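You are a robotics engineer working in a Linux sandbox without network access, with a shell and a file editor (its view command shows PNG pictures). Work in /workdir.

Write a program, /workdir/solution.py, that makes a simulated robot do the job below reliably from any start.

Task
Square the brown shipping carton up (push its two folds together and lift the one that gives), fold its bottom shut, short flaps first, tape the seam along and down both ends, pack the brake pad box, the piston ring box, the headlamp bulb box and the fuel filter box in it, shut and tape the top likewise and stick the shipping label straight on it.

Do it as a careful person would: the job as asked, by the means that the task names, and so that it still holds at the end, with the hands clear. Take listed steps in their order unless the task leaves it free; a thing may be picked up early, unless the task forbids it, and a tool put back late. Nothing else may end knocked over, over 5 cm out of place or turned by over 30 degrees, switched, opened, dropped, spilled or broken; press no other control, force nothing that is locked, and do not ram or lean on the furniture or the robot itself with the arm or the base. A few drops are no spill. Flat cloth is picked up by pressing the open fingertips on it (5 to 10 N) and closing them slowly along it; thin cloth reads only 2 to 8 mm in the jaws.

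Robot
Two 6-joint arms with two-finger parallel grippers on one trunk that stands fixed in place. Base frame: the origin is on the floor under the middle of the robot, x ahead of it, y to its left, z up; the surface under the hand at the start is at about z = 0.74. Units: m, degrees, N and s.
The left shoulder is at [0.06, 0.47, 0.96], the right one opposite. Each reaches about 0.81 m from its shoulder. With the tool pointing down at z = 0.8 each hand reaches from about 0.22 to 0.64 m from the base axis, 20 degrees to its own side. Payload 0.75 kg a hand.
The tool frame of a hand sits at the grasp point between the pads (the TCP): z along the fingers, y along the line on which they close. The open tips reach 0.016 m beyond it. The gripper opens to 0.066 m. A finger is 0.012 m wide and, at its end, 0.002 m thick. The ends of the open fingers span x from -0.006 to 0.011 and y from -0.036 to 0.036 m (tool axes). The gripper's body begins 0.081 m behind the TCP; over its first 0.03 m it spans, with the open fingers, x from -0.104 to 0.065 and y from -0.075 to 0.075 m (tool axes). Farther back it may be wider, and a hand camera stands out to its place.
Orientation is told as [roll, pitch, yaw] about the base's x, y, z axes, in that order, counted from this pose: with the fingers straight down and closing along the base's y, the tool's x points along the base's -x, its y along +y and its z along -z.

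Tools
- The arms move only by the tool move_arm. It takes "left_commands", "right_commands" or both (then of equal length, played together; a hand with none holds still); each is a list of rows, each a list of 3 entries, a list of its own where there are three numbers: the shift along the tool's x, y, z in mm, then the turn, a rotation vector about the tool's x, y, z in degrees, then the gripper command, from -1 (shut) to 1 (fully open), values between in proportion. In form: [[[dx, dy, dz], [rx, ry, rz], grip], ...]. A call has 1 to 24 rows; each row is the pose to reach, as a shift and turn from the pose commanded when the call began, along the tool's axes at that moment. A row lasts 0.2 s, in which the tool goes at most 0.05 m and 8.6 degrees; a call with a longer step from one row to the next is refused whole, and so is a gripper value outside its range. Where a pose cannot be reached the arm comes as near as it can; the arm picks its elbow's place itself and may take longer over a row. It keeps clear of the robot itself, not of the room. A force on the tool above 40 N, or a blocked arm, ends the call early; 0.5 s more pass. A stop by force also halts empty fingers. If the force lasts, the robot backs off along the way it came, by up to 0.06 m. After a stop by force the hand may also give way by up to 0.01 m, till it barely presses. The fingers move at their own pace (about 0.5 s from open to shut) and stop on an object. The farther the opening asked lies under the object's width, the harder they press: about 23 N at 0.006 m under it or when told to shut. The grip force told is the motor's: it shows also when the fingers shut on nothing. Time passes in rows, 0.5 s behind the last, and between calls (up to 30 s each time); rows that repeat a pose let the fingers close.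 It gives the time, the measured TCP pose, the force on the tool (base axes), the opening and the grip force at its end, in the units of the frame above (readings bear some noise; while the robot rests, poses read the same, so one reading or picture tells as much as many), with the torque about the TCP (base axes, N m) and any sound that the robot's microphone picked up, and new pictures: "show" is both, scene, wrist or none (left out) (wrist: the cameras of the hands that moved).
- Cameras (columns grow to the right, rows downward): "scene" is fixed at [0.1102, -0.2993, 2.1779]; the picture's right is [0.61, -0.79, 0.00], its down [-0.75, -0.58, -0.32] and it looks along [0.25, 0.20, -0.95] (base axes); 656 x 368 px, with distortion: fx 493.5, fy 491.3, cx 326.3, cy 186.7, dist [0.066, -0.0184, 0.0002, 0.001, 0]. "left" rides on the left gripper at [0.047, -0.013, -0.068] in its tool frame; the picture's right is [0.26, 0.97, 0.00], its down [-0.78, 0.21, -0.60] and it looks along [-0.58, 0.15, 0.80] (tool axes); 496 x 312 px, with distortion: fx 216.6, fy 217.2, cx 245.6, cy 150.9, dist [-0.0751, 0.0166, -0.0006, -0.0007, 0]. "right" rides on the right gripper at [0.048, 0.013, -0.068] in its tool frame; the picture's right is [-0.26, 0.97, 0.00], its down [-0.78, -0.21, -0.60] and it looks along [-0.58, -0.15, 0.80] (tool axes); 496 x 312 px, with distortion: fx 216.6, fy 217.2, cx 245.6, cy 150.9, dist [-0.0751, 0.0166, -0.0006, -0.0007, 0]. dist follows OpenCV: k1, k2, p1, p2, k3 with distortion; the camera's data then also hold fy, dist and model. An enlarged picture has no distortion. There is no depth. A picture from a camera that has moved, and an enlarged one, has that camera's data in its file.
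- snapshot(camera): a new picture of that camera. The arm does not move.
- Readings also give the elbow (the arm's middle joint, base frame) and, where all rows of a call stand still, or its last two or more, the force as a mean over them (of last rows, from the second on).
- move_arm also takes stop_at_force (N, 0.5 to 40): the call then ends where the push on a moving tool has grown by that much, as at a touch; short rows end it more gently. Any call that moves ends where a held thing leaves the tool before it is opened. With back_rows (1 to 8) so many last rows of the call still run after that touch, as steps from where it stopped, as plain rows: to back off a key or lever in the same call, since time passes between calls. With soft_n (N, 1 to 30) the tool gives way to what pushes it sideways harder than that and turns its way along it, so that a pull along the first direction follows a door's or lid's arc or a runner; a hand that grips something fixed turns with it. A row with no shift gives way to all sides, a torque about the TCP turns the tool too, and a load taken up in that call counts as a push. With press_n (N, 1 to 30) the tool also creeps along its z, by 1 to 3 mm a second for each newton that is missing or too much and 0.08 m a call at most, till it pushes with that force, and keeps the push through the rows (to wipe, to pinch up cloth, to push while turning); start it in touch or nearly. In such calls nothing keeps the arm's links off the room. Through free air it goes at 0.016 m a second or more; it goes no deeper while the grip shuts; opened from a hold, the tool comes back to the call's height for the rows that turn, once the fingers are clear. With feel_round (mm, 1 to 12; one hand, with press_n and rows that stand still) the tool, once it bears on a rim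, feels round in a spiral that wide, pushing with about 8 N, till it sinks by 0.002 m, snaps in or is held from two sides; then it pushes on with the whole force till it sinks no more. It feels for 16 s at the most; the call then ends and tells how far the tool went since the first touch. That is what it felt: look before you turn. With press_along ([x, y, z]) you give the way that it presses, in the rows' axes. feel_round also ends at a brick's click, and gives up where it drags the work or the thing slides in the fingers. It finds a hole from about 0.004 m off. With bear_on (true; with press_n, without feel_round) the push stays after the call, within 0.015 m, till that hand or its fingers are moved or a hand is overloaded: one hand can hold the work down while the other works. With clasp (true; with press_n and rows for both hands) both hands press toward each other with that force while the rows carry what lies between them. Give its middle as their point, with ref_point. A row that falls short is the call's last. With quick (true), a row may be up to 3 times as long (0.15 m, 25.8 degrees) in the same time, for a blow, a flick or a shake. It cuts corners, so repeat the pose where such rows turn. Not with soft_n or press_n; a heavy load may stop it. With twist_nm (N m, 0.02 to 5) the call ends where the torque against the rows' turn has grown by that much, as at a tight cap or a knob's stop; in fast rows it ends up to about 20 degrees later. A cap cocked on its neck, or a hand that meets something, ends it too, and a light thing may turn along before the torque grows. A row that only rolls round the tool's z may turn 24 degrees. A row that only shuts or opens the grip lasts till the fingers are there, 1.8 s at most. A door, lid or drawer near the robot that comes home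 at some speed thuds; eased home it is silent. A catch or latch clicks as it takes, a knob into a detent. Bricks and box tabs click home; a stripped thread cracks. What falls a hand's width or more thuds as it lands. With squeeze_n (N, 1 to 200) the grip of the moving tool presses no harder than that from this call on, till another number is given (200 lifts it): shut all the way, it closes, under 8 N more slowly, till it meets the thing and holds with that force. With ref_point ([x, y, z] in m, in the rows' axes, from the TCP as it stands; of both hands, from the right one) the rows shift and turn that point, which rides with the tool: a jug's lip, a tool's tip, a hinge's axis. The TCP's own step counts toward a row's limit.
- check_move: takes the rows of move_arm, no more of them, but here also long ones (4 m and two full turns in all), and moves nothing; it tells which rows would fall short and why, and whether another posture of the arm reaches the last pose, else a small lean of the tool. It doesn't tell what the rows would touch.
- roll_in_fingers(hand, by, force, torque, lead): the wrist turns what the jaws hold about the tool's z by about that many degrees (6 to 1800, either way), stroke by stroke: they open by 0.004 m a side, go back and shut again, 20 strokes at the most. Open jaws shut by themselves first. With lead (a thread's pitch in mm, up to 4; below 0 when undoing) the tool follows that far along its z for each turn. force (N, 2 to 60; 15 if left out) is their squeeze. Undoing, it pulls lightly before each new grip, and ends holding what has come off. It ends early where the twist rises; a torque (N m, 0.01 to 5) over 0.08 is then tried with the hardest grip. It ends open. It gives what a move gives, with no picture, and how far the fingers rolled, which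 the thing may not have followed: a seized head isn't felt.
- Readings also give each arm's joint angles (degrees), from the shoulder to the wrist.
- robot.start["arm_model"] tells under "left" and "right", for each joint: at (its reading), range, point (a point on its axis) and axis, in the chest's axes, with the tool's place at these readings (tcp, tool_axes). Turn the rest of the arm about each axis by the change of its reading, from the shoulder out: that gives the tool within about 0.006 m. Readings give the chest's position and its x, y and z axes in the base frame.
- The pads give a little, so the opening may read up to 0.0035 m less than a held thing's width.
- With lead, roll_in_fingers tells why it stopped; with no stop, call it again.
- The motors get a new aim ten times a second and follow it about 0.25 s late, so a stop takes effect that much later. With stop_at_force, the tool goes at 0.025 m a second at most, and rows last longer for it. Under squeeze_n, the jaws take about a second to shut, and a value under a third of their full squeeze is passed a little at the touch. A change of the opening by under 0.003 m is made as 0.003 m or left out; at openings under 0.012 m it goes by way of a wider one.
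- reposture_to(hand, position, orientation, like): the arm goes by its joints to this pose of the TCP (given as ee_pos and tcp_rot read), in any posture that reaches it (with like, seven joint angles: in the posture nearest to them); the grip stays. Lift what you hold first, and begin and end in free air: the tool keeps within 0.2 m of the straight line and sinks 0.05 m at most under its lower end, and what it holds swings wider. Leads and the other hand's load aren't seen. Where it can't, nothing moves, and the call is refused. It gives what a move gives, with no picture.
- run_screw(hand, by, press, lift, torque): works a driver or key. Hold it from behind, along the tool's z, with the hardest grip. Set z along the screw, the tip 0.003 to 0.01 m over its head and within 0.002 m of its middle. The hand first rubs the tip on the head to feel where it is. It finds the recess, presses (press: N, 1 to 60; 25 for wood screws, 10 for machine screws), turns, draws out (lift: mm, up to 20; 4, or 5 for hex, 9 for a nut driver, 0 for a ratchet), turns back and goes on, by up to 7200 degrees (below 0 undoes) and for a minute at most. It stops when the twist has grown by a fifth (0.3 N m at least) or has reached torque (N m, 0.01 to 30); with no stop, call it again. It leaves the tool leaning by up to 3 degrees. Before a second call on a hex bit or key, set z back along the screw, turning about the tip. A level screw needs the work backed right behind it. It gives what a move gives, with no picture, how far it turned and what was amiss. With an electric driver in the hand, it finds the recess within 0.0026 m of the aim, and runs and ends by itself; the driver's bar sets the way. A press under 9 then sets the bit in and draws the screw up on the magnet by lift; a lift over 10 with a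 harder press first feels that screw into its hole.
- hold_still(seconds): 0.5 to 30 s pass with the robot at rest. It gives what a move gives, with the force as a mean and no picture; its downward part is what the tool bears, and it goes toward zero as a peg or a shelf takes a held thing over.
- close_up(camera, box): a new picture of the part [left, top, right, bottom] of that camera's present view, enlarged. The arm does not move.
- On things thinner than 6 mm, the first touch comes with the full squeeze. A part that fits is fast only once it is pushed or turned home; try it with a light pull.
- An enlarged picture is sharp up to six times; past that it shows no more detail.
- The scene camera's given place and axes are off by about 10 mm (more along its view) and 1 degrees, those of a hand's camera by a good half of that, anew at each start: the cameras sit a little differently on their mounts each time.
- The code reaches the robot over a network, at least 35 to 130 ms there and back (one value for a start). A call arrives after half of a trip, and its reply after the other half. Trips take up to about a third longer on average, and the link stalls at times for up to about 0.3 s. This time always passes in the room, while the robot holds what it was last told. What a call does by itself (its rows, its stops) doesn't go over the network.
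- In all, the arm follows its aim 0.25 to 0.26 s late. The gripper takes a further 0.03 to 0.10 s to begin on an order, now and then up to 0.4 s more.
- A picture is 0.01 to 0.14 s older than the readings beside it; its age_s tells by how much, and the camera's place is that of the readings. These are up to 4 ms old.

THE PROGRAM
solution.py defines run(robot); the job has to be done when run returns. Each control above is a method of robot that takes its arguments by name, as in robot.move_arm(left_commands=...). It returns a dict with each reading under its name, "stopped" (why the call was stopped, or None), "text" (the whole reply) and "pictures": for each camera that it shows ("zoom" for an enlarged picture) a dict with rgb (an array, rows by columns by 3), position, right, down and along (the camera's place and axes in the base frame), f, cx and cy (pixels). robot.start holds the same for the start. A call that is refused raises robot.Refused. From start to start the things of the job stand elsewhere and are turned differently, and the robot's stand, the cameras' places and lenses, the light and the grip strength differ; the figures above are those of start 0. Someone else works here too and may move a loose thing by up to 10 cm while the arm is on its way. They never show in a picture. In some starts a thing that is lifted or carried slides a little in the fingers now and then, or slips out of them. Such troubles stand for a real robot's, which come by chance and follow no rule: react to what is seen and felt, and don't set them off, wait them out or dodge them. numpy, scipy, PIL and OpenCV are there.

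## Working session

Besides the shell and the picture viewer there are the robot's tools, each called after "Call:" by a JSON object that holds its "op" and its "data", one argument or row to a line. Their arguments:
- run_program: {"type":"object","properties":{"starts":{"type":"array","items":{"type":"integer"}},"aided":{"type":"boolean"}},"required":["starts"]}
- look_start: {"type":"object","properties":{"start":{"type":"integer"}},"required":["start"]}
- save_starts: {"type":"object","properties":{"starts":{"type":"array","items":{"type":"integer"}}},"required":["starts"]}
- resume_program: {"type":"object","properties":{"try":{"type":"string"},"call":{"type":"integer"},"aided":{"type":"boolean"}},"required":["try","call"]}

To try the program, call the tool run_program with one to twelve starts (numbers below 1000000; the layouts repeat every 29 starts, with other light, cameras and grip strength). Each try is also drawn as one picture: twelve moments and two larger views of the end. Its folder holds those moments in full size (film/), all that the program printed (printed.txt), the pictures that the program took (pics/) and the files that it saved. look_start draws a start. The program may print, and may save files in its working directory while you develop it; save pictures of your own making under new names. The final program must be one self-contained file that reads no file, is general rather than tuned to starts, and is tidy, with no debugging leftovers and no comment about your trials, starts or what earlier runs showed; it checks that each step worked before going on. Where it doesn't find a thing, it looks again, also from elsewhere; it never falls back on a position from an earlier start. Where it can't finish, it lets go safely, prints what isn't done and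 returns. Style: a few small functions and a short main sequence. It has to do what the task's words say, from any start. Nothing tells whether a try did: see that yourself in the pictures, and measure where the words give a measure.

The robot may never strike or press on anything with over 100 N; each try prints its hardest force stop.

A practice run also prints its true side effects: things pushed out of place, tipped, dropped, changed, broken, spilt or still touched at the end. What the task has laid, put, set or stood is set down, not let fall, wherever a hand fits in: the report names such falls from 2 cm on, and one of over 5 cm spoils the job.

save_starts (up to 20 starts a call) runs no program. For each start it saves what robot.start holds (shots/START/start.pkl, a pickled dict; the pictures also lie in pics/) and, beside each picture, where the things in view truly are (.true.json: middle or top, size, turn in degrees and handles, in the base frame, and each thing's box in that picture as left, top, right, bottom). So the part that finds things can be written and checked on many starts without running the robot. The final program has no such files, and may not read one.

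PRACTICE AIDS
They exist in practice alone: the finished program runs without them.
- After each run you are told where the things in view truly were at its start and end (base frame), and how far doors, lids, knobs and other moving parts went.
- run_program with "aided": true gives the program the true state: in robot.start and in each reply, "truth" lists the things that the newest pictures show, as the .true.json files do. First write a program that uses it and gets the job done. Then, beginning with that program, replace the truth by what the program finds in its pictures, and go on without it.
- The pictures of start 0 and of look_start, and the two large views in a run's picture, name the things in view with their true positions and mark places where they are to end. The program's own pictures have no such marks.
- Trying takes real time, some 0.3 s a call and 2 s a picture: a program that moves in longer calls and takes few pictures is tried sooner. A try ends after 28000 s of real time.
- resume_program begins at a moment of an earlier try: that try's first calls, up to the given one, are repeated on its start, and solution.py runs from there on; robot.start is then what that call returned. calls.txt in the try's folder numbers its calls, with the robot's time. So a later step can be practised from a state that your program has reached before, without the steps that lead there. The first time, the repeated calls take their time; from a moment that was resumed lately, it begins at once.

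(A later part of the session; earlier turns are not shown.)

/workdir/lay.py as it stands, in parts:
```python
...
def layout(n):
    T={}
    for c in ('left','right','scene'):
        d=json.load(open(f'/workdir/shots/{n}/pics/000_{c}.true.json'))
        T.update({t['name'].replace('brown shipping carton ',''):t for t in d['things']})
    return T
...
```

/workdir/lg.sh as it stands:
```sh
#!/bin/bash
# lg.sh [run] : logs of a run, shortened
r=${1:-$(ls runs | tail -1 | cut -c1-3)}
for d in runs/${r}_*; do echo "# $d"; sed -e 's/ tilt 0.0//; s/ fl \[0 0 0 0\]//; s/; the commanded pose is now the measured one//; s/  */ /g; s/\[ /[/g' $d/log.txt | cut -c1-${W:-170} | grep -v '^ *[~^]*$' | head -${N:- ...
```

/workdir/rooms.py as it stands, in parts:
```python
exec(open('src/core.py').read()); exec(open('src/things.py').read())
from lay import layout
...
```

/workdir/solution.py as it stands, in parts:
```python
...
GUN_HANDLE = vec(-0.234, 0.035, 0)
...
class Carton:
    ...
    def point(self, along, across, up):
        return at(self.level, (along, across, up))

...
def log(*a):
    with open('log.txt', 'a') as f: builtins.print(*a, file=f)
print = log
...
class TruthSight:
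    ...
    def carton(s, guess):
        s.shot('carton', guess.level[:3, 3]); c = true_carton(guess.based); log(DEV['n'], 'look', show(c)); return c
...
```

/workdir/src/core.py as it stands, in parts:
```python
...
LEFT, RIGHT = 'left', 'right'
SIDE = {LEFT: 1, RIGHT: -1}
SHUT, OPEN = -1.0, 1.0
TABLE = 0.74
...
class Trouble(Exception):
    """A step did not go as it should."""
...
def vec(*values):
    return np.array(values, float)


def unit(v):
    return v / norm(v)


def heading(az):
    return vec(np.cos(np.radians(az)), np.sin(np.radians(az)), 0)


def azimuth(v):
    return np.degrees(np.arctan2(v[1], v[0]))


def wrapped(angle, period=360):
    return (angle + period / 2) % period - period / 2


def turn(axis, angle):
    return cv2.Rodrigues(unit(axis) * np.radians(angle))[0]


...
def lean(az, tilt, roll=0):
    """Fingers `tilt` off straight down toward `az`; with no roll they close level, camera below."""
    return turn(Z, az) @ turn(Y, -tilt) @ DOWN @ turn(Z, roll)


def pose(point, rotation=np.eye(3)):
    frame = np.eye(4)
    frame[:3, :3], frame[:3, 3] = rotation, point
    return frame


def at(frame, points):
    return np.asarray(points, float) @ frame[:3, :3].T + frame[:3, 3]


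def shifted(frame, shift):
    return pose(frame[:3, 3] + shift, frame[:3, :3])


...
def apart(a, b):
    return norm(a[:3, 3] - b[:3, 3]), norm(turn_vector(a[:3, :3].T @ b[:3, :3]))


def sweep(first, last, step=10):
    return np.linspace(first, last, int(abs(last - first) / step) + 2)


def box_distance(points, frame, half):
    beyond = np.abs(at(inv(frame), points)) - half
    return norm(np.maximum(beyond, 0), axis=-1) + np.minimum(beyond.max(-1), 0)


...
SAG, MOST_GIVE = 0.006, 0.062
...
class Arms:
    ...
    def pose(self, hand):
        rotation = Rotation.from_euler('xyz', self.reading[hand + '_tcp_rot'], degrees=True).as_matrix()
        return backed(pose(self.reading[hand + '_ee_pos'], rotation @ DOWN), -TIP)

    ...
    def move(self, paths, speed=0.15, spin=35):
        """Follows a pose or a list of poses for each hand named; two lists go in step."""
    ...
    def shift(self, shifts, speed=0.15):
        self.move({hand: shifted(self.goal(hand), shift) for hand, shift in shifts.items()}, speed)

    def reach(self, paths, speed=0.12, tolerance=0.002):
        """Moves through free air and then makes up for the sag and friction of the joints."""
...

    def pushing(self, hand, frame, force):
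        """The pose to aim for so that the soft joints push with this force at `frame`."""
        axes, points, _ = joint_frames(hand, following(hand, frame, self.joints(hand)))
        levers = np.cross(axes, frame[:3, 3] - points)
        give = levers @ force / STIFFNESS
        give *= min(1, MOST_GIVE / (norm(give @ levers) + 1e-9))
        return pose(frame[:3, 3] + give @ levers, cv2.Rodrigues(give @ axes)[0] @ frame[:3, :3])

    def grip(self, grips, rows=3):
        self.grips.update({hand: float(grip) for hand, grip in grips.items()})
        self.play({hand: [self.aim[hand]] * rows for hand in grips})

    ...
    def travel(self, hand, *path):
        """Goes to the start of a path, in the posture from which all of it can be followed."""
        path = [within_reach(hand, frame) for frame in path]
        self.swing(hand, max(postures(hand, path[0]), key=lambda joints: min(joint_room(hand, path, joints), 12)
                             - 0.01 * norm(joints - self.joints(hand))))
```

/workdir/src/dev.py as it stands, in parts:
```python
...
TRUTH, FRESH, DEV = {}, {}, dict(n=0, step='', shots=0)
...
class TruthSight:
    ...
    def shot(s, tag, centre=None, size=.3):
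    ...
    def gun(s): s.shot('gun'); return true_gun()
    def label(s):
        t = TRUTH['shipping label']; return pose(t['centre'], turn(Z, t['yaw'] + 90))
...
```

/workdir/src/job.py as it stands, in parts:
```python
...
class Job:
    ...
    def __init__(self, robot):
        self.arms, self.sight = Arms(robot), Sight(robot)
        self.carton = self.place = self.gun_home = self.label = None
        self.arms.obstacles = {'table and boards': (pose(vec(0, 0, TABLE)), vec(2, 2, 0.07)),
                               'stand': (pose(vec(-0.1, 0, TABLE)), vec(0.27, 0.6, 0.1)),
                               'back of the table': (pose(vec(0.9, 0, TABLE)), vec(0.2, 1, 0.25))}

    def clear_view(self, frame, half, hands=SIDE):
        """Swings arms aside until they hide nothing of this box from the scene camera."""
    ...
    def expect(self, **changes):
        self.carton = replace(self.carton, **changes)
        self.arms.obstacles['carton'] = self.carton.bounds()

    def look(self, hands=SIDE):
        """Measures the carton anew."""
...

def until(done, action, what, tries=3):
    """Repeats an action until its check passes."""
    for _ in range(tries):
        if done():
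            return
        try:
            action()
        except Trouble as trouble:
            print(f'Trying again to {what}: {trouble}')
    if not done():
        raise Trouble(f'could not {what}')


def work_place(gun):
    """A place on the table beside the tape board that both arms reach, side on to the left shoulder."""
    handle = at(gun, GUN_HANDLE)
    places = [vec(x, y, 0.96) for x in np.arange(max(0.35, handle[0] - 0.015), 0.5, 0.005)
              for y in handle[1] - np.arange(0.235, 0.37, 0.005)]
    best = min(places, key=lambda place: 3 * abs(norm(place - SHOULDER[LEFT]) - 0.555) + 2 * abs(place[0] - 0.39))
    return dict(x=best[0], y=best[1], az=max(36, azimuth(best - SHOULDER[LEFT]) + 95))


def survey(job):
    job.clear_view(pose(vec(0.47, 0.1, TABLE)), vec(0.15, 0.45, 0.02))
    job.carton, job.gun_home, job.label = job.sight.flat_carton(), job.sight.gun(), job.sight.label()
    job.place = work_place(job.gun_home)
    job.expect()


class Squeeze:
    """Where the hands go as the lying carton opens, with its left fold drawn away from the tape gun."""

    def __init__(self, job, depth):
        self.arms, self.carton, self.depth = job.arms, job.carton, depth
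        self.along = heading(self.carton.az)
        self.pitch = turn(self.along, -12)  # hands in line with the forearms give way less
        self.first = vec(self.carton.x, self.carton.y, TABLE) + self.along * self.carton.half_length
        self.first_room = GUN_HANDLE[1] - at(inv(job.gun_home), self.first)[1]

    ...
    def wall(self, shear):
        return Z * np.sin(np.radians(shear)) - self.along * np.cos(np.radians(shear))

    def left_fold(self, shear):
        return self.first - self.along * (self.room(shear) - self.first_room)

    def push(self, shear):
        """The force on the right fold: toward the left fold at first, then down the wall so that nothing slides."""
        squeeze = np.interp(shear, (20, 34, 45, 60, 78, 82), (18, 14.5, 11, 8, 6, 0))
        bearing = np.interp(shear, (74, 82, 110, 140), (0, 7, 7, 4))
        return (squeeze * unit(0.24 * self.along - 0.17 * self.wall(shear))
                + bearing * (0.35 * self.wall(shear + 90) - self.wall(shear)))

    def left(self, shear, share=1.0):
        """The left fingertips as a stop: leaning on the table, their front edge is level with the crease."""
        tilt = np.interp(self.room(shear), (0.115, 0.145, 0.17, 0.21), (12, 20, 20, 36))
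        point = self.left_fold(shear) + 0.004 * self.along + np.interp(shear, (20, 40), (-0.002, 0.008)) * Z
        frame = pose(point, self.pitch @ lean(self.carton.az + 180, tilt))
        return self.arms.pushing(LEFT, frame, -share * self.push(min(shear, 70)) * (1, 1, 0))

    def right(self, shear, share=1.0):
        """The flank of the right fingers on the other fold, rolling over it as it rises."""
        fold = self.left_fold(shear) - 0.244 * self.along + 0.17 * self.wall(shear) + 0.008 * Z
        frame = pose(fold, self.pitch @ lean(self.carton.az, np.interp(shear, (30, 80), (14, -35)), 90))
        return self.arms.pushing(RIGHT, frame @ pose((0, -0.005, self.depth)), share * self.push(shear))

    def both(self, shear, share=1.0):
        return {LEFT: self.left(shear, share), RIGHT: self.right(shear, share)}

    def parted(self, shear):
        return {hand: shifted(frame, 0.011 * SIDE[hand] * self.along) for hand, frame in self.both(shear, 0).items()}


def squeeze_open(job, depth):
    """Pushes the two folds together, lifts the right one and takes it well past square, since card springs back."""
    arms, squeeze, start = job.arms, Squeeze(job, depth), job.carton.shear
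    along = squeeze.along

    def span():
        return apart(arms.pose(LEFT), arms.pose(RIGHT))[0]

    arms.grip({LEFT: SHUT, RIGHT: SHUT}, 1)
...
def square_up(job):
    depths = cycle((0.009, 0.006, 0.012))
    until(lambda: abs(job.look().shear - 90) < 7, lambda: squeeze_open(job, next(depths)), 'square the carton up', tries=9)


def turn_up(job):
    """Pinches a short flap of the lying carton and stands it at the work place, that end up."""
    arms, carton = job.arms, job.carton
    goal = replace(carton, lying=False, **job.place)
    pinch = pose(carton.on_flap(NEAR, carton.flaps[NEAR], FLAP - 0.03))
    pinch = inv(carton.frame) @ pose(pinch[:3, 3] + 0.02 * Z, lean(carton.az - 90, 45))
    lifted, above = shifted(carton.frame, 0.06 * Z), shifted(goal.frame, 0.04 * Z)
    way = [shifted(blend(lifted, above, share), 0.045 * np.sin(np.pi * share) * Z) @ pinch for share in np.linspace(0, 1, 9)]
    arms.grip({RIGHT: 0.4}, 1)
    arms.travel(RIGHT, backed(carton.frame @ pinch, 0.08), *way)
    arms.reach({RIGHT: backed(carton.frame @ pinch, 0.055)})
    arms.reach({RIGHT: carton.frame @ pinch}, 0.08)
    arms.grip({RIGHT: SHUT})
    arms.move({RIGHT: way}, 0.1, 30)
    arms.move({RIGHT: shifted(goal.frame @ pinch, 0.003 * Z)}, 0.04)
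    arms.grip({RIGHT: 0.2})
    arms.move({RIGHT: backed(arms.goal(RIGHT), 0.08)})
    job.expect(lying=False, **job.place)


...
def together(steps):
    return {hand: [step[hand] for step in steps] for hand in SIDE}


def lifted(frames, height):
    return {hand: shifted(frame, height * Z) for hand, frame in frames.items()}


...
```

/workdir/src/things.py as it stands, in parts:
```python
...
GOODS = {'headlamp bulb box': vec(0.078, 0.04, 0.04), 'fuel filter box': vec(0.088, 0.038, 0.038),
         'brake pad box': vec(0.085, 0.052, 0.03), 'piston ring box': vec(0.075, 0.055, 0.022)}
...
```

```bash
cd /workdir; python3 - <<'EOF'
s=open('src/job.py').read()
a=s.index('def squeeze_open(job, depth):'); b=s.index('def turn_up(job):')
new='''def drag(job, shift):
    """Slides the flat carton with the left fingertips."""
    frame = pose(job.carton.point(0.03, 0, 0.007), lean(job.carton.az + 180, 12))
    job.arms.travel(LEFT, shifted(frame, 0.05 * Z))
    job.arms.touch({LEFT: frame})
    job.arms.shift({LEFT: shift}, 0.04)


def squeeze_open(job, gap, rise):
    """Pushes the two folds together, lifts the right one and takes it well past square, since card springs back."""
    arms, squeeze, start = job.arms, Squeeze(job), job.carton.shear
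    along, parted = squeeze.along, squeeze.parted(start, gap)

    def push_to(shears, share=1.0):
        """Gives the distance between the hands afterwards."""
        arms.move(together([squeeze.both(shear, share) for shear in shears]), 0.045, 20)
        span = apart(arms.pose(LEFT), arms.pose(RIGHT))[0]
        if span < norm(0.24 * along - 0.17 * squeeze.wall(shears[-1])) - 0.02:
            raise Trouble('a fingertip slipped off its fold')
        return span

    arms.grip({LEFT: SHUT, RIGHT: SHUT}, 1)
    for hand, frame in parted.items():
        arms.travel(hand, shifted(frame, 0.09 * Z), frame, *(squeeze.both(shear)[hand] for shear in sweep(start, 82)))
    arms.reach(lifted(parted, 0.02))
    heights = arms.touch(parted if start < 4 else {LEFT: parted[LEFT]})
    log('   heights', heights)
    hand = max(heights, key=heights.get)
    if heights[hand] > TABLE + 0.0075:
        arms.shift({LEFT: 0.06 * Z, RIGHT: 0.06 * Z})
        drag(job, -0.016 * SIDE[hand] * along)
        raise Trouble('no room for a finger beside a fold')
    arms.lag[RIGHT] += rise * Z
    arms.reach({RIGHT: parted[RIGHT]}) if start >= 4 else None
    push_to([start], 0.45)
    if start < 20:
        try:
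            flat = push_to([start + 7], 0.55)
            push_to([start + 9])
            if flat - push_to([start + 18, start + 32]) < 0.007:
                raise Trouble('the folds did not give')
        except Trouble:
            arms.move(together([squeeze.both(start + 6, 0.45), lifted(parted, 0.008)]), 0.06)
            raise
        start += 38
    push_to(sweep(min(start, 74), 82, 6))
    away = squeeze.left(82, 0)
    arms.move({LEFT: [shifted(away, 0.03 * along + 0.03 * Z), shifted(away, 0.16 * along + 0.17 * Z)]})
    arms.move({RIGHT: [squeeze.right(shear) for shear in sweep(90, 141)]}, 0.05)
    arms.move({RIGHT: [shifted(squeeze.right(135, 0), height * Z) for height in (0.02, 0.12)]}, 0.05)
    middle = squeeze.left_fold(90) - 0.124 * along
    job.expect(x=middle[0], y=middle[1], shear=90)


def square_up(job):
    gaps, rises = cycle((0.009, 0.009, 0.013, 0.013)), cycle((0, 0.005, 0.009))
    job.until(lambda: abs(job.look().shear - 90) < 7, lambda: squeeze_open(job, next(gaps), next(rises)),
              'square the carton up', tries=10)


'''
s=s[:a]+new+s[b:]
s=s.replace('''    def __init__(self, job, depth):
        self.arms, self.carton, self.depth = job.arms, job.carton, depth''','''    def __init__(self, job):
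        self.arms, self.carton = job.arms, job.carton''')
s=s.replace("frame @ pose((0, -0.005, self.depth))","frame @ pose((0, -0.005, 0.013))")
s=s.replace('''    def parted(self, shear):
        return {hand: shifted(frame, 0.011 * SIDE''','''    def parted(self, shear, gap):
        return {hand: shifted(frame, gap * SIDE''')
s=s.replace("(-0.002, 0.008))","(-0.004, 0.008))")
a=s.index('def until(done'); b=s.index('def work_place')
s=s[:a].rstrip('\n')+'''

    def until(self, done, action, what, tries=3):
        """Repeats an action until its check passes."""
        for _ in range(tries):
            if done():
                return
            try:
                action()
            except Trouble as trouble:
                print(f'Trying again to {what}: {trouble}')
                self.arms.withdraw()
        if not done():
            raise Trouble(f'could not {what}')


'''+s[b:]
s=s.replace("    until(lambda","    job.until(lambda")
open('src/job.py','w').write(s)
c=open('src/core.py').read()
c=c.replace('''    def pushing(self''','''    def touch(self, frames):
        """Sets fingertips down on what lies at these poses and gives the heights at which they came to rest."""
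        for hand in frames:
            self.lag[hand][2] = SAG
        self.move({hand: shifted(frame, -0.007 * Z) for hand, frame in frames.items()}, 0.03)
        return {hand: self.pose(hand)[2, 3] for hand in frames}

    def withdraw(self):
        """Lifts both hands off whatever they were at."""
        for hand in SIDE:
            frame = self.pose(hand)
            self.move({hand: shifted(frame, np.clip(TABLE + 0.3 - frame[2, 3], 0, 0.1) * Z)}, 0.1)

    def pushing(self''')
open('src/core.py','w').write(c)
EOF
./b.py -l 1 -v square_up -c 6; sed -i 's/tries=10/tries=2/' solution.py
```

```text
(no output)
```

Call:
{"op": "run_program", "data": {
  "starts": [21,25],
  "aided": true
}}

```text
start 21: the program ran to its end; ended at 49 s after 53 calls; force stops 0; side effects: none; picture: runs/073_start21/film.png
truly, at the start (base frame, m): brake pad box middle [0.419, -0.446, 0.764], turned -9.0 degrees; brown shipping carton inside top [0.446, -0.042, 0.828], turned -85.0 degrees; piston ring box middle [0.41, -0.546, 0.76], turned -2.0 degrees; headlamp bulb box middle [0.568, -0.459, 0.769], turned -4.0 degrees; fuel filter box middle [0.559, -0.559, 0.768], turned -7.0 degrees; shipping label middle [0.541, 0.418, 0.824], turned -92.0 degrees; brown shipping carton left bottom flap middle [0.397, -0.012, 0.749], turned to 0.0 degrees (shut 90.0, open 0.0); brown shipping carton front bottom flap middle [0.397, -0.047, 0.742], turned to 0.0 degrees (shut 90.0, open 0.0); brown shipping carton left wall middle [0.487, -0.003, 0.749], turned to 2.0 degrees (shut 90.0, open 0.0); spares board middle [0.499, -0.504, 0.75], turned -95.0 degrees; brown shipping carton left top flap middle [0.577, 0.005, 0.749], turned to 0.0 degrees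 (shut 90.0, open 0.0); brown shipping carton back bottom flap middle [0.413, -0.216, 0.752], turned to 0.0 degrees (shut 90.0, open 0.0); brown shipping carton front top flap middle [0.584, -0.029, 0.742], turned to 0.0 degrees (shut 90.0, open 0.0); brown shipping carton right bottom flap middle [0.42, -0.251, 0.745], turned to -0.0 degrees (shut 90.0, open 0.0); brown shipping carton back wall middle [0.506, -0.207, 0.752], turned to 178.0 degrees (shut 90.0, open 0.0); red tape gun middle [0.474, 0.274, 0.778], turned -2.0 degrees
truly, at the end (base frame, m): brake pad box middle [0.419, -0.446, 0.764], turned -9.0 degrees; brown shipping carton inside top [0.452, 0.004, 0.828], turned -89.0 degrees; piston ring box middle [0.41, -0.546, 0.76], turned -2.0 degrees; headlamp bulb box middle [0.568, -0.459, 0.769], turned -4.0 degrees; fuel filter box middle [0.559, -0.559, 0.768], turned -7.0 degrees; shipping label middle [0.541, 0.418, 0.824], turned -92.0 degrees; spares board middle [0.499, -0.504, 0.75], turned -95.0 degrees; brown shipping carton left wall middle [0.496, 0.039, 0.749], turned to 2.0 degrees (shut 90.0, open 0.0); brown shipping carton left bottom flap middle [0.406, 0.038, 0.749], turned to 0.0 degrees (shut 90.0, open 0.0); brown shipping carton left top flap middle [0.586, 0.041, 0.749], turned to 0.0 degrees (shut 90.0, open 0.0); brown shipping carton front bottom flap middle [0.402, 0.003, 0.742], turned to 0.0 degrees (shut 90.0, open 0.0); red tape gun middle [0.474, 0.274, 0.778], turned -2.0 degrees; brown shipping carton front top flap middle [0.59, 0.006, 0.742], turned to 0.0 degrees (shut 90.0, open 0.0); tape board middle [0.478, 0.338, 0.75], turned -92.0 degrees; brown shipping carton back wall middle [0.499, -0.166, 0.752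], turned to 178.0 degrees (shut 90.0, open 0.0); brown shipping carton back bottom flap middle [0.405, -0.167, 0.752], turned to 0.0 degrees (shut 90.0, open 0.0)
truly, parts that move: brown shipping carton left bottom flap turns from 90 (shut) to 0 (open) degrees: 0 at the start, 0 to 0 on the way, 0 at the end; brown shipping carton front bottom flap turns from 90 (shut) to 0 (open) degrees: 0 at the start, 0 to 0 on the way, 0 at the end; brown shipping carton left wall turns from 90 (shut) to 0 (open) degrees: 2 at the start, 2 to 2 on the way, 2 at the end; brown shipping carton left top flap turns from 90 (shut) to 0 (open) degrees: 0 at the start, 0 to 0 on the way, 0 at the end; brown shipping carton back bottom flap turns from 90 (shut) to 0 (open) degrees: 0 at the start, 0 to 0 on the way, 0 at the end; brown shipping carton front top flap turns from 90 (shut) to 0 (open) degrees: 0 at the start, 0 to 0 on the way, 0 at the end; brown shipping carton right bottom flap turns from 90 (shut) to 0 (open) degrees: -0 at the start, -0 to -0 on the way, -0 at the end; brown shipping carton back wall turns from 90 (shut) to 0 (open) degrees: 178 at the start, 178 to 178 on the way, 178 at the end

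start 25: the program ran to its end; ended at 70 s after 71 calls; force stops 0; side effects: none; picture: runs/073_start25/film.png
truly, at the start (base frame, m): brake pad box middle [0.453, -0.349, 0.764], turned -9.0 degrees; brown shipping carton inside top [0.433, 0.005, 0.828], turned -97.0 degrees; piston ring box middle [0.445, -0.448, 0.76], turned -2.0 degrees; headlamp bulb box middle [0.603, -0.361, 0.769], turned -4.0 degrees; fuel filter box middle [0.595, -0.46, 0.768], turned -7.0 degrees; shipping label middle [0.594, 0.409, 0.824], turned -88.0 degrees; brown shipping carton left bottom flap middle [0.392, 0.045, 0.749], turned to 0.0 degrees (shut 90.0, open 0.0); brown shipping carton front bottom flap middle [0.384, 0.011, 0.742], turned to 0.0 degrees (shut 90.0, open 0.0); brown shipping carton left wall middle [0.481, 0.034, 0.749], turned to 2.0 degrees (shut 90.0, open 0.0); brown shipping carton left top flap middle [0.57, 0.023, 0.749], turned to 0.0 degrees (shut 90.0, open 0.0); brown shipping carton back bottom flap middle [0.363, -0.158, 0.752], turned to 0.0 degrees (shut 90.0, open 0.0); brown shipping carton front top flap middle [0.57, -0.012, 0.742], turned to 0.0 degrees (shut 90.0, open 0.0); red tape gun middle [0.538, 0.26, 0.778], turned 2.0 degrees; brown shipping carton back wall middle [0.456, -0.169, 0.752], turned to 178.0 degrees (shut 90.0, open 0.0); laundry basket middle [0.565, -0.845, 0.782], turned -90.0 degrees; orange work t-shirt middle [0.582, -0.843, 0.788], its own corners (two of the hem, then the upper outer ends) [[0.581, -0.715, 0.754], [0.607, -0.851, 0.746], [0.46, -0.74, 0.745], [0.647, -0.764, 0.745]], the middle of its top edge [0.553, -0.972, 0.749], 13% lying open
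truly, at the end (base frame, m): brake pad box middle [0.415, -0.351, 0.764], turned -8.0 degrees; brown shipping carton inside top [0.425, 0.02, 0.828], turned -97.0 degrees; piston ring box middle [0.445, -0.448, 0.76], turned -2.0 degrees; headlamp bulb box middle [0.603, -0.361, 0.769], turned -4.0 degrees; fuel filter box middle [0.595, -0.46, 0.768], turned -7.0 degrees; shipping label middle [0.594, 0.409, 0.824], turned -88.0 degrees; red tape gun middle [0.538, 0.26, 0.778], turned 2.0 degrees; brown shipping carton left top flap middle [0.563, 0.04, 0.749], turned to 0.0 degrees (shut 90.0, open 0.0); tape board middle [0.537, 0.325, 0.75], turned -88.0 degrees; label feeder middle [0.62, 0.41, 0.786], turned -88.0 degrees; brown shipping carton front top flap middle [0.562, 0.005, 0.742], turned to 0.0 degrees (shut 90.0, open 0.0); brown shipping carton left wall middle [0.473, 0.05, 0.749], turned to 2.0 degrees (shut 90.0, open 0.0); brown shipping carton left bottom flap middle [0.384, 0.06, 0.749], turned to 0.0 degrees (shut 90.0, open 0.0); carton leaflet middle [0.863, -0.101, 0.873], turned -93.0 degrees; brown shipping carton front bottom flap middle [0.376, 0.026, 0.742], turned to 0.0 degrees (shut 90.0, open 0.0); brown shipping carton back wall middle [0.45, -0.154, 0.752], turned to 178.0 degrees (shut 90.0, open 0.0)
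truly, parts that move: brown shipping carton left bottom flap turns from 90 (shut) to 0 (open) degrees: 0 at the start, 0 to 0 on the way, 0 at the end; brown shipping carton front bottom flap turns from 90 (shut) to 0 (open) degrees: 0 at the start, 0 to 0 on the way, 0 at the end; brown shipping carton left wall turns from 90 (shut) to 0 (open) degrees: 2 at the start, 2 to 2 on the way, 2 at the end; brown shipping carton left top flap turns from 90 (shut) to 0 (open) degrees: 0 at the start, 0 to 0 on the way, 0 at the end; brown shipping carton back bottom flap turns from 90 (shut) to 0 (open) degrees: 0 at the start, 0 to 0 on the way, 0 at the end; brown shipping carton front top flap turns from 90 (shut) to 0 (open) degrees: 0 at the start, 0 to 0 on the way, 0 at the end; brown shipping carton back wall turns from 90 (shut) to 0 (open) degrees: 178 at the start, 178 to 178 on the way, 178 at the end; brown shipping carton back top flap turns from 90 (shut) to 0 (open) degrees: 0 at the start, 0 to 0 on the way, 0 at the end
```

```bash
cd /workdir; N=36 ./lg.sh | sed 's/ g0//g; s/ lying//; s/np.float64//g'
```

```text
# runs/073_start21
== 0 survey call 1 t=0.0
== 1 square_up call 5 t=4.4
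6 look (0.498,-0.123,0.747) az 95 sh 2
 8 L [359 38 537] F[-1 -1 -1] R [-363 136 282] F[0 4 -2] (0.498,-0.123,0.747) az 95 sh 2
 19 reached L [222 1 13] F[-1 -1 3] R [-216 -3 17] F[0 0 3] (0.498,-0.123,0.747) az 95 sh 2
 21 L [222 1 -4] F[2 1 6] R [-216 -1 -3] F[0 0 3] (0.498,-0.123,0.747) az 95 sh 2
 heights {'left': (0.7432397124575046), 'right': (0.7440185207941106)}
 23 L [169 25 5] F[4 5 2] R [-205 -1 -2] F[1 -1 -1] (0.498,-0.100,0.747) az 93 sh 2
Trying again to square the carton up: a fingertip slipped off its fold
 25 L [173 31 97] F[0 -1 -4] R [-204 0 -2] F[0 -1 -2] (0.498,-0.100,0.747) az 93 sh 2
 27 L [173 31 98] F[-1 -1 -4] R [-206 9 92] F[0 -1 -4] (0.498,-0.100,0.747) az 93 sh 2
31 look (0.498,-0.100,0.747) az 93 sh 2
 33 L [165 25 240] F[-1 -1 -4] R [-403 -22 213] F[0 -3 -3] (0.498,-0.100,0.747) az 93 sh 2
 41 reached L [221 1 14] F[1 1 2] R [-216 -3 16] F[1 -1 2] (0.498,-0.100,0.747) az 93 sh 2
 43 L [223 2 -4] F[7 9 10] R [-216 -2 -4] F[0 2 2] (0.498,-0.100,0.747) az 93 sh 2
 heights {'left': (0.7432156522739716), 'right': (0.7431316296759773)}
 45 L [176 16 5] F[3 4 2] R [-207 2 -4] F[1 -3 -4] (0.497,-0.082,0.747) az 91 sh 2
Trying again to square the carton up: a fingertip slipped off its fold
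 47 L [179 21 97] F[-1 -1 -3] R [-205 3 -3] F[1 -3 -5] (0.497,-0.081,0.747) az 91 sh 2
 49 L [179 21 99] F[-1 0 -3] R [-208 9 97] F[1 0 -4] (0.497,-0.081,0.747) az 91 sh 2
53 look (0.498,-0.081,0.747) az 91 sh 2
shear - 90) < 7, lambda: squeeze_open(job, next(gaps), next(rises)),
 'square the carton up', tries=2)
 File "solution.py", line 427, in until
 raise Trouble(f'could not {what}')
<run_path>.Trouble: could not square the carton up
== end call 53 t 49.1
# runs/073_start25
== 0 survey call 1 t=0.0
== 1 square_up call 4 t=1.4
6 look (0.467,-0.085,0.747) az 83 sh 2
 8 L [201 191 474] F[-3 -3 0] R [-700 121 235] F[0 -1 1] (0.467,-0.085,0.747) az 83 sh 2
 20 reached L [221 0 14] F[-1 -2 2] R [-214 -6 23] F[7 -9 12] (0.467,-0.085,0.747) az 83 sh 2
 22 L [222 0 -4] F[1 2 8] R [-211 -7 18] F[-2 7 39] (0.467,-0.085,0.747) az 83 sh 2
 heights {'left': (0.7433114021618079), 'right': (0.7654498755078911)}
 24 L [224 6 36] F[-2 -3 -4] R [-227 10 41] F[1 -2 -4] (0.467,-0.085,0.747) az 83 sh 2
 28 L [28 -2 35] F[-2 -2 3] R [-227 11 42] F[1 -3 -4] (0.467,-0.085,0.747) az 83 sh 2
 30 L [28 -3 13] F[-2 -2 2] R [-227 11 42] F[2 -2 -4] (0.467,-0.085,0.747) az 83 sh 2
 32 L [31 -1 10] F[-11 -11 2] R [-233 8 42] F[1 -2 -3] (0.464,-0.079,0.747) az 83 sh 2
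Trying again to square the carton up: no room for a finger beside a fold
 34 L [32 0 95] F[-1 -1 -4] R [-234 7 42] F[2 -2 -3] (0.463,-0.078,0.747) az 83 sh 2
 36 L [32 -1 96] F[-1 -1 -4] R [-245 22 134] F[0 1 -4] (0.463,-0.078,0.747) az 83 sh 2
40 look (0.463,-0.078,0.747) az 83 sh 2 tilt 0.1
 42 L [261 -159 257] F[-2 -6 -1] R [-254 43 364] F[1 -2 0] (0.463,-0.078,0.747) az 83 sh 2 tilt 0.1
 51 reached L [222 0 13] F[0 -2 2] R [-216 -2 13] F[-1 -1 2] (0.463,-0.078,0.747) az 83 sh 2
 53 L [222 1 -4] F[2 2 9] R [-214 -6 5] F[-8 11 33] (0.463,-0.078,0.747) az 83 sh 2
 heights {'left': (0.7432495864424444), 'right': (0.7516662168058748)}
 55 L [224 7 36] F[-1 -4 -4] R [-219 3 38] F[1 0 -4] (0.463,-0.078,0.747) az 83 sh 2
 59 L [29 -2 35] F[-2 -1 3] R [-219 3 40] F[1 -2 -3] (0.463,-0.078,0.747) az 83 sh 2
 61 L [29 -2 13] F[-1 0 2] R [-219 3 40] F[2 -1 -4] (0.463,-0.078,0.747) az 83 sh 2
 63 L [31 -1 9] F[-9 -10 4] R [-224 0 40] F[1 -2 -4] (0.461,-0.072,0.747) az 83 sh 2
Trying again to square the carton up: no room for a finger beside a fold
 65 L [33 1 95] F[-1 -1 -4] R [-226 -2 41] F[0 -1 -4] (0.460,-0.069,0.747) az 83 sh 2
 67 L [32 1 96] F[1 0 -3] R [-228 5 132] F[0 0 -4] (0.460,-0.069,0.747) az 83 sh 2
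71 look (0.460,-0.069,0.747) az 83 sh 2
shear - 90) < 7, lambda: squeeze_open(job, next(gaps), next(rises)),
 'square the carton up', tries=2)
 File "solution.py", line 427, in until
 raise Trouble(f'could not {what}')
<run_path>.Trouble: could not square the carton up
== end call 71 t 69.5
```

```bash
cd /workdir; cat lay.py; cat > /tmp/g.py <<'EOF'
import sys; sys.path.insert(0,'/workdir')
exec(open('/workdir/src/core.py').read()); exec(open('/workdir/src/things.py').read())
from lay import layout
for n in range(0,29,2):
    T=layout(n); sp=T.get('spares board')
    if not sp: continue
    B=inv(pose(sp['centre'],turn(Z,sp['yaw'])))
    print(n,sp['centre'][:2],sp['yaw'],sp['size'][:2],*[ (k[:3],(at(B,T[k]['centre'])[:2]*1e3).round().astype(int).tolist(),round(wrapped(T[k]['yaw']-sp['yaw']))) for k in GOODS if k in T])
EOF
python3 /tmp/g.py
```

```text
import json,numpy as np
def layout(n):
    T={}
    for c in ('left','right','scene'):
        d=json.load(open(f'/workdir/shots/{n}/pics/000_{c}.true.json'))
        T.update({t['name'].replace('brown shipping carton ',''):t for t in d['things']})
    return T
if __name__=='__main__':
  for n in range(29):
    T=layout(n)
    f=lambda k,key='centre': np.round(np.ravel(T[k][key])[:2],3).tolist() if k in T else None
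    y=lambda k:T.get(k,{}).get('yaw')
    try:
        a=np.array(T['left wall']['pivot']);b=np.array(T['back wall']['pivot'])
        c=(a+(b-a)/.24*.035)[:2].round(3),round(np.degrees(np.arctan2(*(a-b)[1::-1])))
    except KeyError: c=(None,None)
    print(n,'mid',*c,'gun',f('red tape gun','handles'),y('red tape gun'),'sp',f('spares board'),y('spares board'), 'lab',f('shipping label'), y('shipping label'))
0 [0.463, -0.368] -97.0 [0.21, 0.34] ('hea', [-49, 65], 91) ('fue', [50, 65], 88) ('bra', [-50, -85], 86) ('pis', [50, -86], 93)
2 [0.435, -0.402] 86.0 [0.21, 0.34] ('hea', [-50, 66], 91) ('fue', [51, 65], 88) ('bra', [-50, -85], 86) ('pis', [50, -85], 93)
4 [0.471, -0.371] 100.0 [0.21, 0.34] ('hea', [-51, 65], 91) ('fue', [50, 65], 88) ('bra', [-49, -85], 86) ('pis', [50, -85], 93)
6 [0.547, -0.471] 12.0 [0.21, 0.34] ('hea', [-49, 66], 90) ('fue', [51, 65], 88) ('bra', [-51, -84], 86) ('pis', [49, -85], 93)
8 [0.535, -0.364] 98.0 [0.21, 0.34] ('hea', [-49, 66], 91) ('fue', [50, 65], 88) ('bra', [-50, -85], 86) ('pis', [50, -86], 93)
10 [0.368, -0.451] 179.0 [0.21, 0.34] ('hea', [-50, 65], 91) ('fue', [50, 65], 88) ('bra', [-51, -85], 86) ('pis', [49, -85], 93)
12 [0.448, -0.361] 81.0 [0.21, 0.34] ('hea', [-50, 65], 91) ('fue', [51, 65], 88) ('bra', [-50, -85], 86) ('pis', [50, -85], 93)
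14 [0.435, -0.443] -71.0 [0.21, 0.34] ('hea', [-49, 66], 90) ('fue', [51, 65], 88) ('bra', [-50, -84], 86) ('pis', [49, -86], 93)
16 [0.481, -0.322] 13.0 [0.21, 0.34] ('hea', [-51, 64], 91) ('fue', [50, 64], 88) ('bra', [-50, -86], 86) ('pis', [50, -85], 93)
18 [0.487, -0.476] 62.0 [0.21, 0.34] ('hea', [-50, 65], 91) ('fue', [49, 66], 88) ('bra', [-50, -85], 86) ('pis', [50, -85], 93)
20 [0.49, -0.345] -90.0 [0.21, 0.34] ('hea', [-50, 65], 91) ('fue', [50, 65], 88) ('bra', [-50, -85], 86) ('pis', [50, -85], 93)
22 [0.374, -0.292] 0.0 [0.21, 0.34] ('hea', [-49, 65], 91) ('fue', [51, 65], 88) ('bra', [-50, -85], 86) ('pis', [50, -85], 93)
24 [0.586, -0.495] 88.0 [0.21, 0.34] ('hea', [-50, 64], 91) ('fue', [50, 66], 88) ('bra', [-49, -86], 86) ('pis', [51, -84], 93)
```

```bash
cd /workdir; python3 - <<'EOF'
s=open('src/job.py').read()
a=s.index('def drag(job, shift):'); b=s.index('def squeeze_open')
s=s[:a]+'''def drag(job, shift):
    """Slides the flat carton lengthwise with the left fingertips."""
    arms, along = job.arms, heading(job.carton.az)
    frame = pose(job.carton.point(0.02, 0, 0.007), lean(job.carton.az + 180, 12))
    arms.grip({LEFT: SHUT}, 1)
    arms.travel(LEFT, shifted(frame, 0.04 * Z))
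    arms.touch({LEFT: frame})
    arms.move({LEFT: arms.pushing(LEFT, shifted(frame, shift * along), 4 * np.sign(shift) * along - 7 * Z)}, 0.04)
    arms.move({LEFT: [shifted(frame, shift * along + height * Z) for height in (0.005, 0.05)]})


def best_shift(job):
    """How far the flat carton should slide for a fingertip to fit between each fold and the board beside it."""
    def room(shift):
        left, right = (job.carton.point(shift + side * job.carton.half_length, 0, 0) for side in (1, -1))
        corners = [job.carton.point(shift - job.carton.half_length, across, 0) for across in (-0.137, 0.137)]
        return min((to_gun(job, left) - 0.095) / 3, box_distance(right, *job.board) - 0.025,
                   box_distance(corners, *job.board).min() + 0.005, 0.017) - 0.1 * abs(shift)

    return max(np.arange(-0.06, 0.06, 0.003), key=room)


'''+s[b:]
s=s.replace('''        self.first_room = GUN_HANDLE[1] - at(inv(job.gun_home), self.first)[1]''','''        self.first_room = to_gun(job, self.first)''')
s=s.replace('''class Squeeze:''','''def to_gun(job, point):
    return GUN_HANDLE[1] - at(inv(job.gun_home), point)[1]


class Squeeze:''')
s=s.replace('''        point = self.left_fold(shear) + 0.004 * self.along + np.interp(shear, (20, 40), (-0.004, 0.008)) * Z
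        frame = pose(point, self.pitch @ lean(self.carton.az + 180, tilt))
        return self.arms.pushing(LEFT, frame, -share * self.push(min(shear, 70)) * (1, 1, 0))''','''        risen = np.interp(shear, (20, 40), (0, 1))
        frame = pose(self.left_fold(shear) + 0.003 * self.along + 0.009 * risen * Z, self.pitch @ lean(self.carton.az + 180, tilt))
        return self.arms.pushing(LEFT, frame, -share * self.push(min(shear, 70)) * (1, 1, 0) - 7 * (share > 0) * (1 - risen) * Z)''')
s=s.replace('''    job.until(lambda: abs(job.look().shear - 90) < 7, lambda: squeeze_open''','''    if abs(best_shift(job)) > 0.008:
        drag(job, best_shift(job))
    job.until(lambda: abs(job.look().shear - 90) < 7, lambda: squeeze_open''')
s=s.replace("drag(job, -0.016 * SIDE[hand] * along)","drag(job, -0.012 * SIDE[hand])")
s=s.replace("cycle((0.009, 0.009, 0.013, 0.013))","cycle((0.008, 0.008, 0.012, 0.012))")
s=s.replace('''    job.place = work_place(job.gun_home)
''','''    job.goods = job.sight.goods()
    job.place, job.board = work_place(job.gun_home), board_under(job.goods)
''')
s=s.replace('''def survey(job):''','''def board_under(goods):
    """The frame and half size of the board that the spares stand on in two rows."""
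    places = np.array([frame[:3, 3] for frame in goods.values()])
    length = unit((places[:2].mean(0) - places[2:].mean(0)) * (1, 1, 0))
    return pose(places.mean(0) + 0.01 * length, turn(Z, azimuth(length))), vec(0.17, 0.105, 0.05)


def survey(job):''')
s=s.replace("job.clear_view(pose(vec(0.47, 0.1, TABLE)), vec(0.15, 0.45, 0.02))","job.clear_view(pose(vec(0.47, -0.02, TABLE)), vec(0.15, 0.55, 0.02))")
s=s.replace("self.carton = self.place = self.gun_home = self.label = None","self.carton = self.place = self.gun_home = self.label = self.goods = self.board = None")
open('src/job.py','w').write(s)
c=open('src/core.py').read()
c=c.replace("self.move({hand: shifted(frame, -0.007 * Z) for hand, frame in frames.items()}, 0.03)","self.move({hand: self.pushing(hand, frame, -7 * Z) for hand, frame in frames.items()}, 0.03)")
open('src/core.py','w').write(c)
d=open('src/dev.py').read()
d=d.replace('''    def label(s):''','''    def goods(s):
        s.shot('goods'); return {k: pose(TRUTH[k]['centre'], turn(Z, TRUTH[k]['yaw'])) for k in GOODS}
    def label(s):''')
open('src/dev.py','w').write(d)
EOF
./b.py -l 1 -v square_up -c 7; sed -i 's/tries=10/tries=2/' solution.py
```

```text
(no output)
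```

Call:
{"op": "run_program", "data": {
  "starts": [21,25],
  "aided": true
}}

```text
start 21: the program ran to its end; ended at 83 s after 90 calls; force stops 0; side effects: none; picture: runs/074_start21/film.png
truly, at the start (base frame, m): brake pad box middle [0.419, -0.446, 0.764], turned -9.0 degrees; brown shipping carton inside top [0.446, -0.042, 0.828], turned -85.0 degrees; piston ring box middle [0.41, -0.546, 0.76], turned -2.0 degrees; headlamp bulb box middle [0.568, -0.459, 0.769], turned -4.0 degrees; fuel filter box middle [0.559, -0.559, 0.768], turned -7.0 degrees; shipping label middle [0.541, 0.418, 0.824], turned -92.0 degrees; brown shipping carton left bottom flap middle [0.397, -0.012, 0.749], turned to 0.0 degrees (shut 90.0, open 0.0); brown shipping carton front bottom flap middle [0.397, -0.047, 0.742], turned to 0.0 degrees (shut 90.0, open 0.0); brown shipping carton left wall middle [0.487, -0.003, 0.749], turned to 2.0 degrees (shut 90.0, open 0.0); spares board middle [0.499, -0.504, 0.75], turned -95.0 degrees; brown shipping carton left top flap middle [0.577, 0.005, 0.749], turned to 0.0 degrees (shut 90.0, open 0.0); brown shipping carton back bottom flap middle [0.413, -0.216, 0.752], turned to 0.0 degrees (shut 90.0, open 0.0); brown shipping carton front top flap middle [0.584, -0.029, 0.742], turned to 0.0 degrees (shut 90.0, open 0.0); brown shipping carton right bottom flap middle [0.42, -0.251, 0.745], turned to -0.0 degrees (shut 90.0, open 0.0); brown shipping carton back wall middle [0.506, -0.207, 0.752], turned to 178.0 degrees (shut 90.0, open 0.0); red tape gun middle [0.474, 0.274, 0.778], turned -2.0 degrees
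truly, at the end (base frame, m): brake pad box middle [0.419, -0.446, 0.764], turned -9.0 degrees; brown shipping carton inside top [0.448, 0.0, 0.828], turned -85.0 degrees; piston ring box middle [0.41, -0.546, 0.76], turned -2.0 degrees; headlamp bulb box middle [0.568, -0.459, 0.769], turned -4.0 degrees; fuel filter box middle [0.559, -0.559, 0.768], turned -7.0 degrees; shipping label middle [0.541, 0.418, 0.824], turned -92.0 degrees; spares board middle [0.499, -0.504, 0.75], turned -95.0 degrees; brown shipping carton right top flap middle [0.599, -0.181, 0.786], turned to -0.0 degrees (shut 90.0, open 0.0); brown shipping carton back wall middle [0.506, -0.141, 0.835], turned to 148.4 degrees (shut 90.0, open 0.0); brown shipping carton back top flap middle [0.599, -0.132, 0.835], turned to 0.0 degrees (shut 90.0, open 0.0); brown shipping carton right bottom flap middle [0.42, -0.197, 0.786], turned to -0.0 degrees (shut 90.0, open 0.0); brown shipping carton back bottom flap middle [0.412, -0.149, 0.835], turned to 0.0 degrees (shut 90.0, open 0.0)
truly, parts that move: brown shipping carton left bottom flap turns from 90 (shut) to 0 (open) degrees: 0 at the start, 0 to 0 on the way, 0 at the end; brown shipping carton front bottom flap turns from 90 (shut) to 0 (open) degrees: 0 at the start, 0 to 0.2 on the way, 0.2 at the end; brown shipping carton left wall turns from 90 (shut) to 0 (open) degrees: 2 at the start, 2 to 135 on the way, 31.6 at the end; brown shipping carton left top flap turns from 90 (shut) to 0 (open) degrees: 0 at the start, 0 to 0 on the way, 0 at the end; brown shipping carton back bottom flap turns from 90 (shut) to 0 (open) degrees: 0 at the start, 0 to 0 on the way, 0 at the end; brown shipping carton front top flap turns from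 90 (shut) to 0 (open) degrees: 0 at the start, 0 to 0.3 on the way, 0.2 at the end; brown shipping carton right bottom flap turns from 90 (shut) to 0 (open) degrees: -0 at the start, -0 to -0 on the way, -0 at the end; brown shipping carton back wall turns from 90 (shut) to 0 (open) degrees: 178 at the start, 45 to 178 on the way, 148.4 at the end

start 25: the program ran to its end; ended at 109 s after 113 calls; force stops 0; side effects: none; picture: runs/074_start25/film.png
truly, at the start (base frame, m): brake pad box middle [0.453, -0.349, 0.764], turned -9.0 degrees; brown shipping carton inside top [0.433, 0.005, 0.828], turned -97.0 degrees; piston ring box middle [0.445, -0.448, 0.76], turned -2.0 degrees; headlamp bulb box middle [0.603, -0.361, 0.769], turned -4.0 degrees; fuel filter box middle [0.595, -0.46, 0.768], turned -7.0 degrees; shipping label middle [0.594, 0.409, 0.824], turned -88.0 degrees; brown shipping carton left bottom flap middle [0.392, 0.045, 0.749], turned to 0.0 degrees (shut 90.0, open 0.0); brown shipping carton front bottom flap middle [0.384, 0.011, 0.742], turned to 0.0 degrees (shut 90.0, open 0.0); brown shipping carton left wall middle [0.481, 0.034, 0.749], turned to 2.0 degrees (shut 90.0, open 0.0); brown shipping carton left top flap middle [0.57, 0.023, 0.749], turned to 0.0 degrees (shut 90.0, open 0.0); brown shipping carton back bottom flap middle [0.363, -0.158, 0.752], turned to 0.0 degrees (shut 90.0, open 0.0); brown shipping carton front top flap middle [0.57, -0.012, 0.742], turned to 0.0 degrees (shut 90.0, open 0.0); red tape gun middle [0.538, 0.26, 0.778], turned 2.0 degrees; brown shipping carton back wall middle [0.456, -0.169, 0.752], turned to 178.0 degrees (shut 90.0, open 0.0); laundry basket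 middle [0.565, -0.845, 0.782], turned -90.0 degrees; orange work t-shirt middle [0.582, -0.843, 0.788], its own corners (two of the hem, then the upper outer ends) [[0.581, -0.715, 0.754], [0.607, -0.851, 0.746], [0.46, -0.74, 0.745], [0.647, -0.764, 0.745]], the middle of its top edge [0.553, -0.972, 0.749], 13% lying open
truly, at the end (base frame, m): brake pad box middle [0.453, -0.349, 0.764], turned -9.0 degrees; brown shipping carton inside top [0.427, -0.072, 0.828], turned -98.0 degrees; headlamp bulb box middle [0.603, -0.361, 0.769], turned -4.0 degrees; fuel filter box middle [0.595, -0.46, 0.768], turned -7.0 degrees; shipping label middle [0.594, 0.409, 0.824], turned -88.0 degrees; red tape gun middle [0.538, 0.26, 0.778], turned 2.0 degrees; brown shipping carton left wall middle [0.486, 0.024, 0.827], turned to 77.5 degrees (shut 90.0, open 0.0); brown shipping carton left bottom flap middle [0.397, 0.036, 0.827], turned to 0.1 degrees (shut 90.0, open 0.0); brown shipping carton left top flap middle [0.575, 0.011, 0.827], turned to 0.1 degrees (shut 90.0, open 0.0); tape board middle [0.537, 0.325, 0.75], turned -88.0 degrees; label feeder middle [0.62, 0.41, 0.786], turned -88.0 degrees; brown shipping carton back wall middle [0.466, -0.115, 0.911], turned to 102.5 degrees (shut 90.0, open 0.0); brown shipping carton back bottom flap middle [0.373, -0.102, 0.911], turned to 0.1 degrees (shut 90.0, open 0.0); brown shipping carton back top flap middle [0.559, -0.128, 0.911], turned to 0.1 degrees (shut 90.0, open 0.0); brown shipping carton front bottom flap middle [0.378, -0.065, 0.742], turned to 0.2 degrees (shut 90.0, open 0.0); brown shipping carton right bottom flap middle [0.363, -0.205, 0.826], turned to -0.0 degrees (shut 90.0, open 0.0)
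truly, parts that move: brown shipping carton left bottom flap turns from 90 (shut) to 0 (open) degrees: 0 at the start, 0 to 0.1 on the way, 0.1 at the end; brown shipping carton front bottom flap turns from 90 (shut) to 0 (open) degrees: 0 at the start, 0 to 0.2 on the way, 0.2 at the end; brown shipping carton left wall turns from 90 (shut) to 0 (open) degrees: 2 at the start, 2 to 135 on the way, 77.5 at the end; brown shipping carton left top flap turns from 90 (shut) to 0 (open) degrees: 0 at the start, 0 to 0.1 on the way, 0.1 at the end; brown shipping carton back bottom flap turns from 90 (shut) to 0 (open) degrees: 0 at the start, 0 to 0.1 on the way, 0.1 at the end; brown shipping carton front top flap turns from 90 (shut) to 0 (open) degrees: 0 at the start, 0 to 0.2 on the way, 0.1 at the end; brown shipping carton back wall turns from 90 (shut) to 0 (open) degrees: 178 at the start, 45 to 178 on the way, 102.5 at the end; brown shipping carton back top flap turns from 90 (shut) to 0 (open) degrees: 0 at the start, 0 to 0.1 on the way, 0.1 at the end
```

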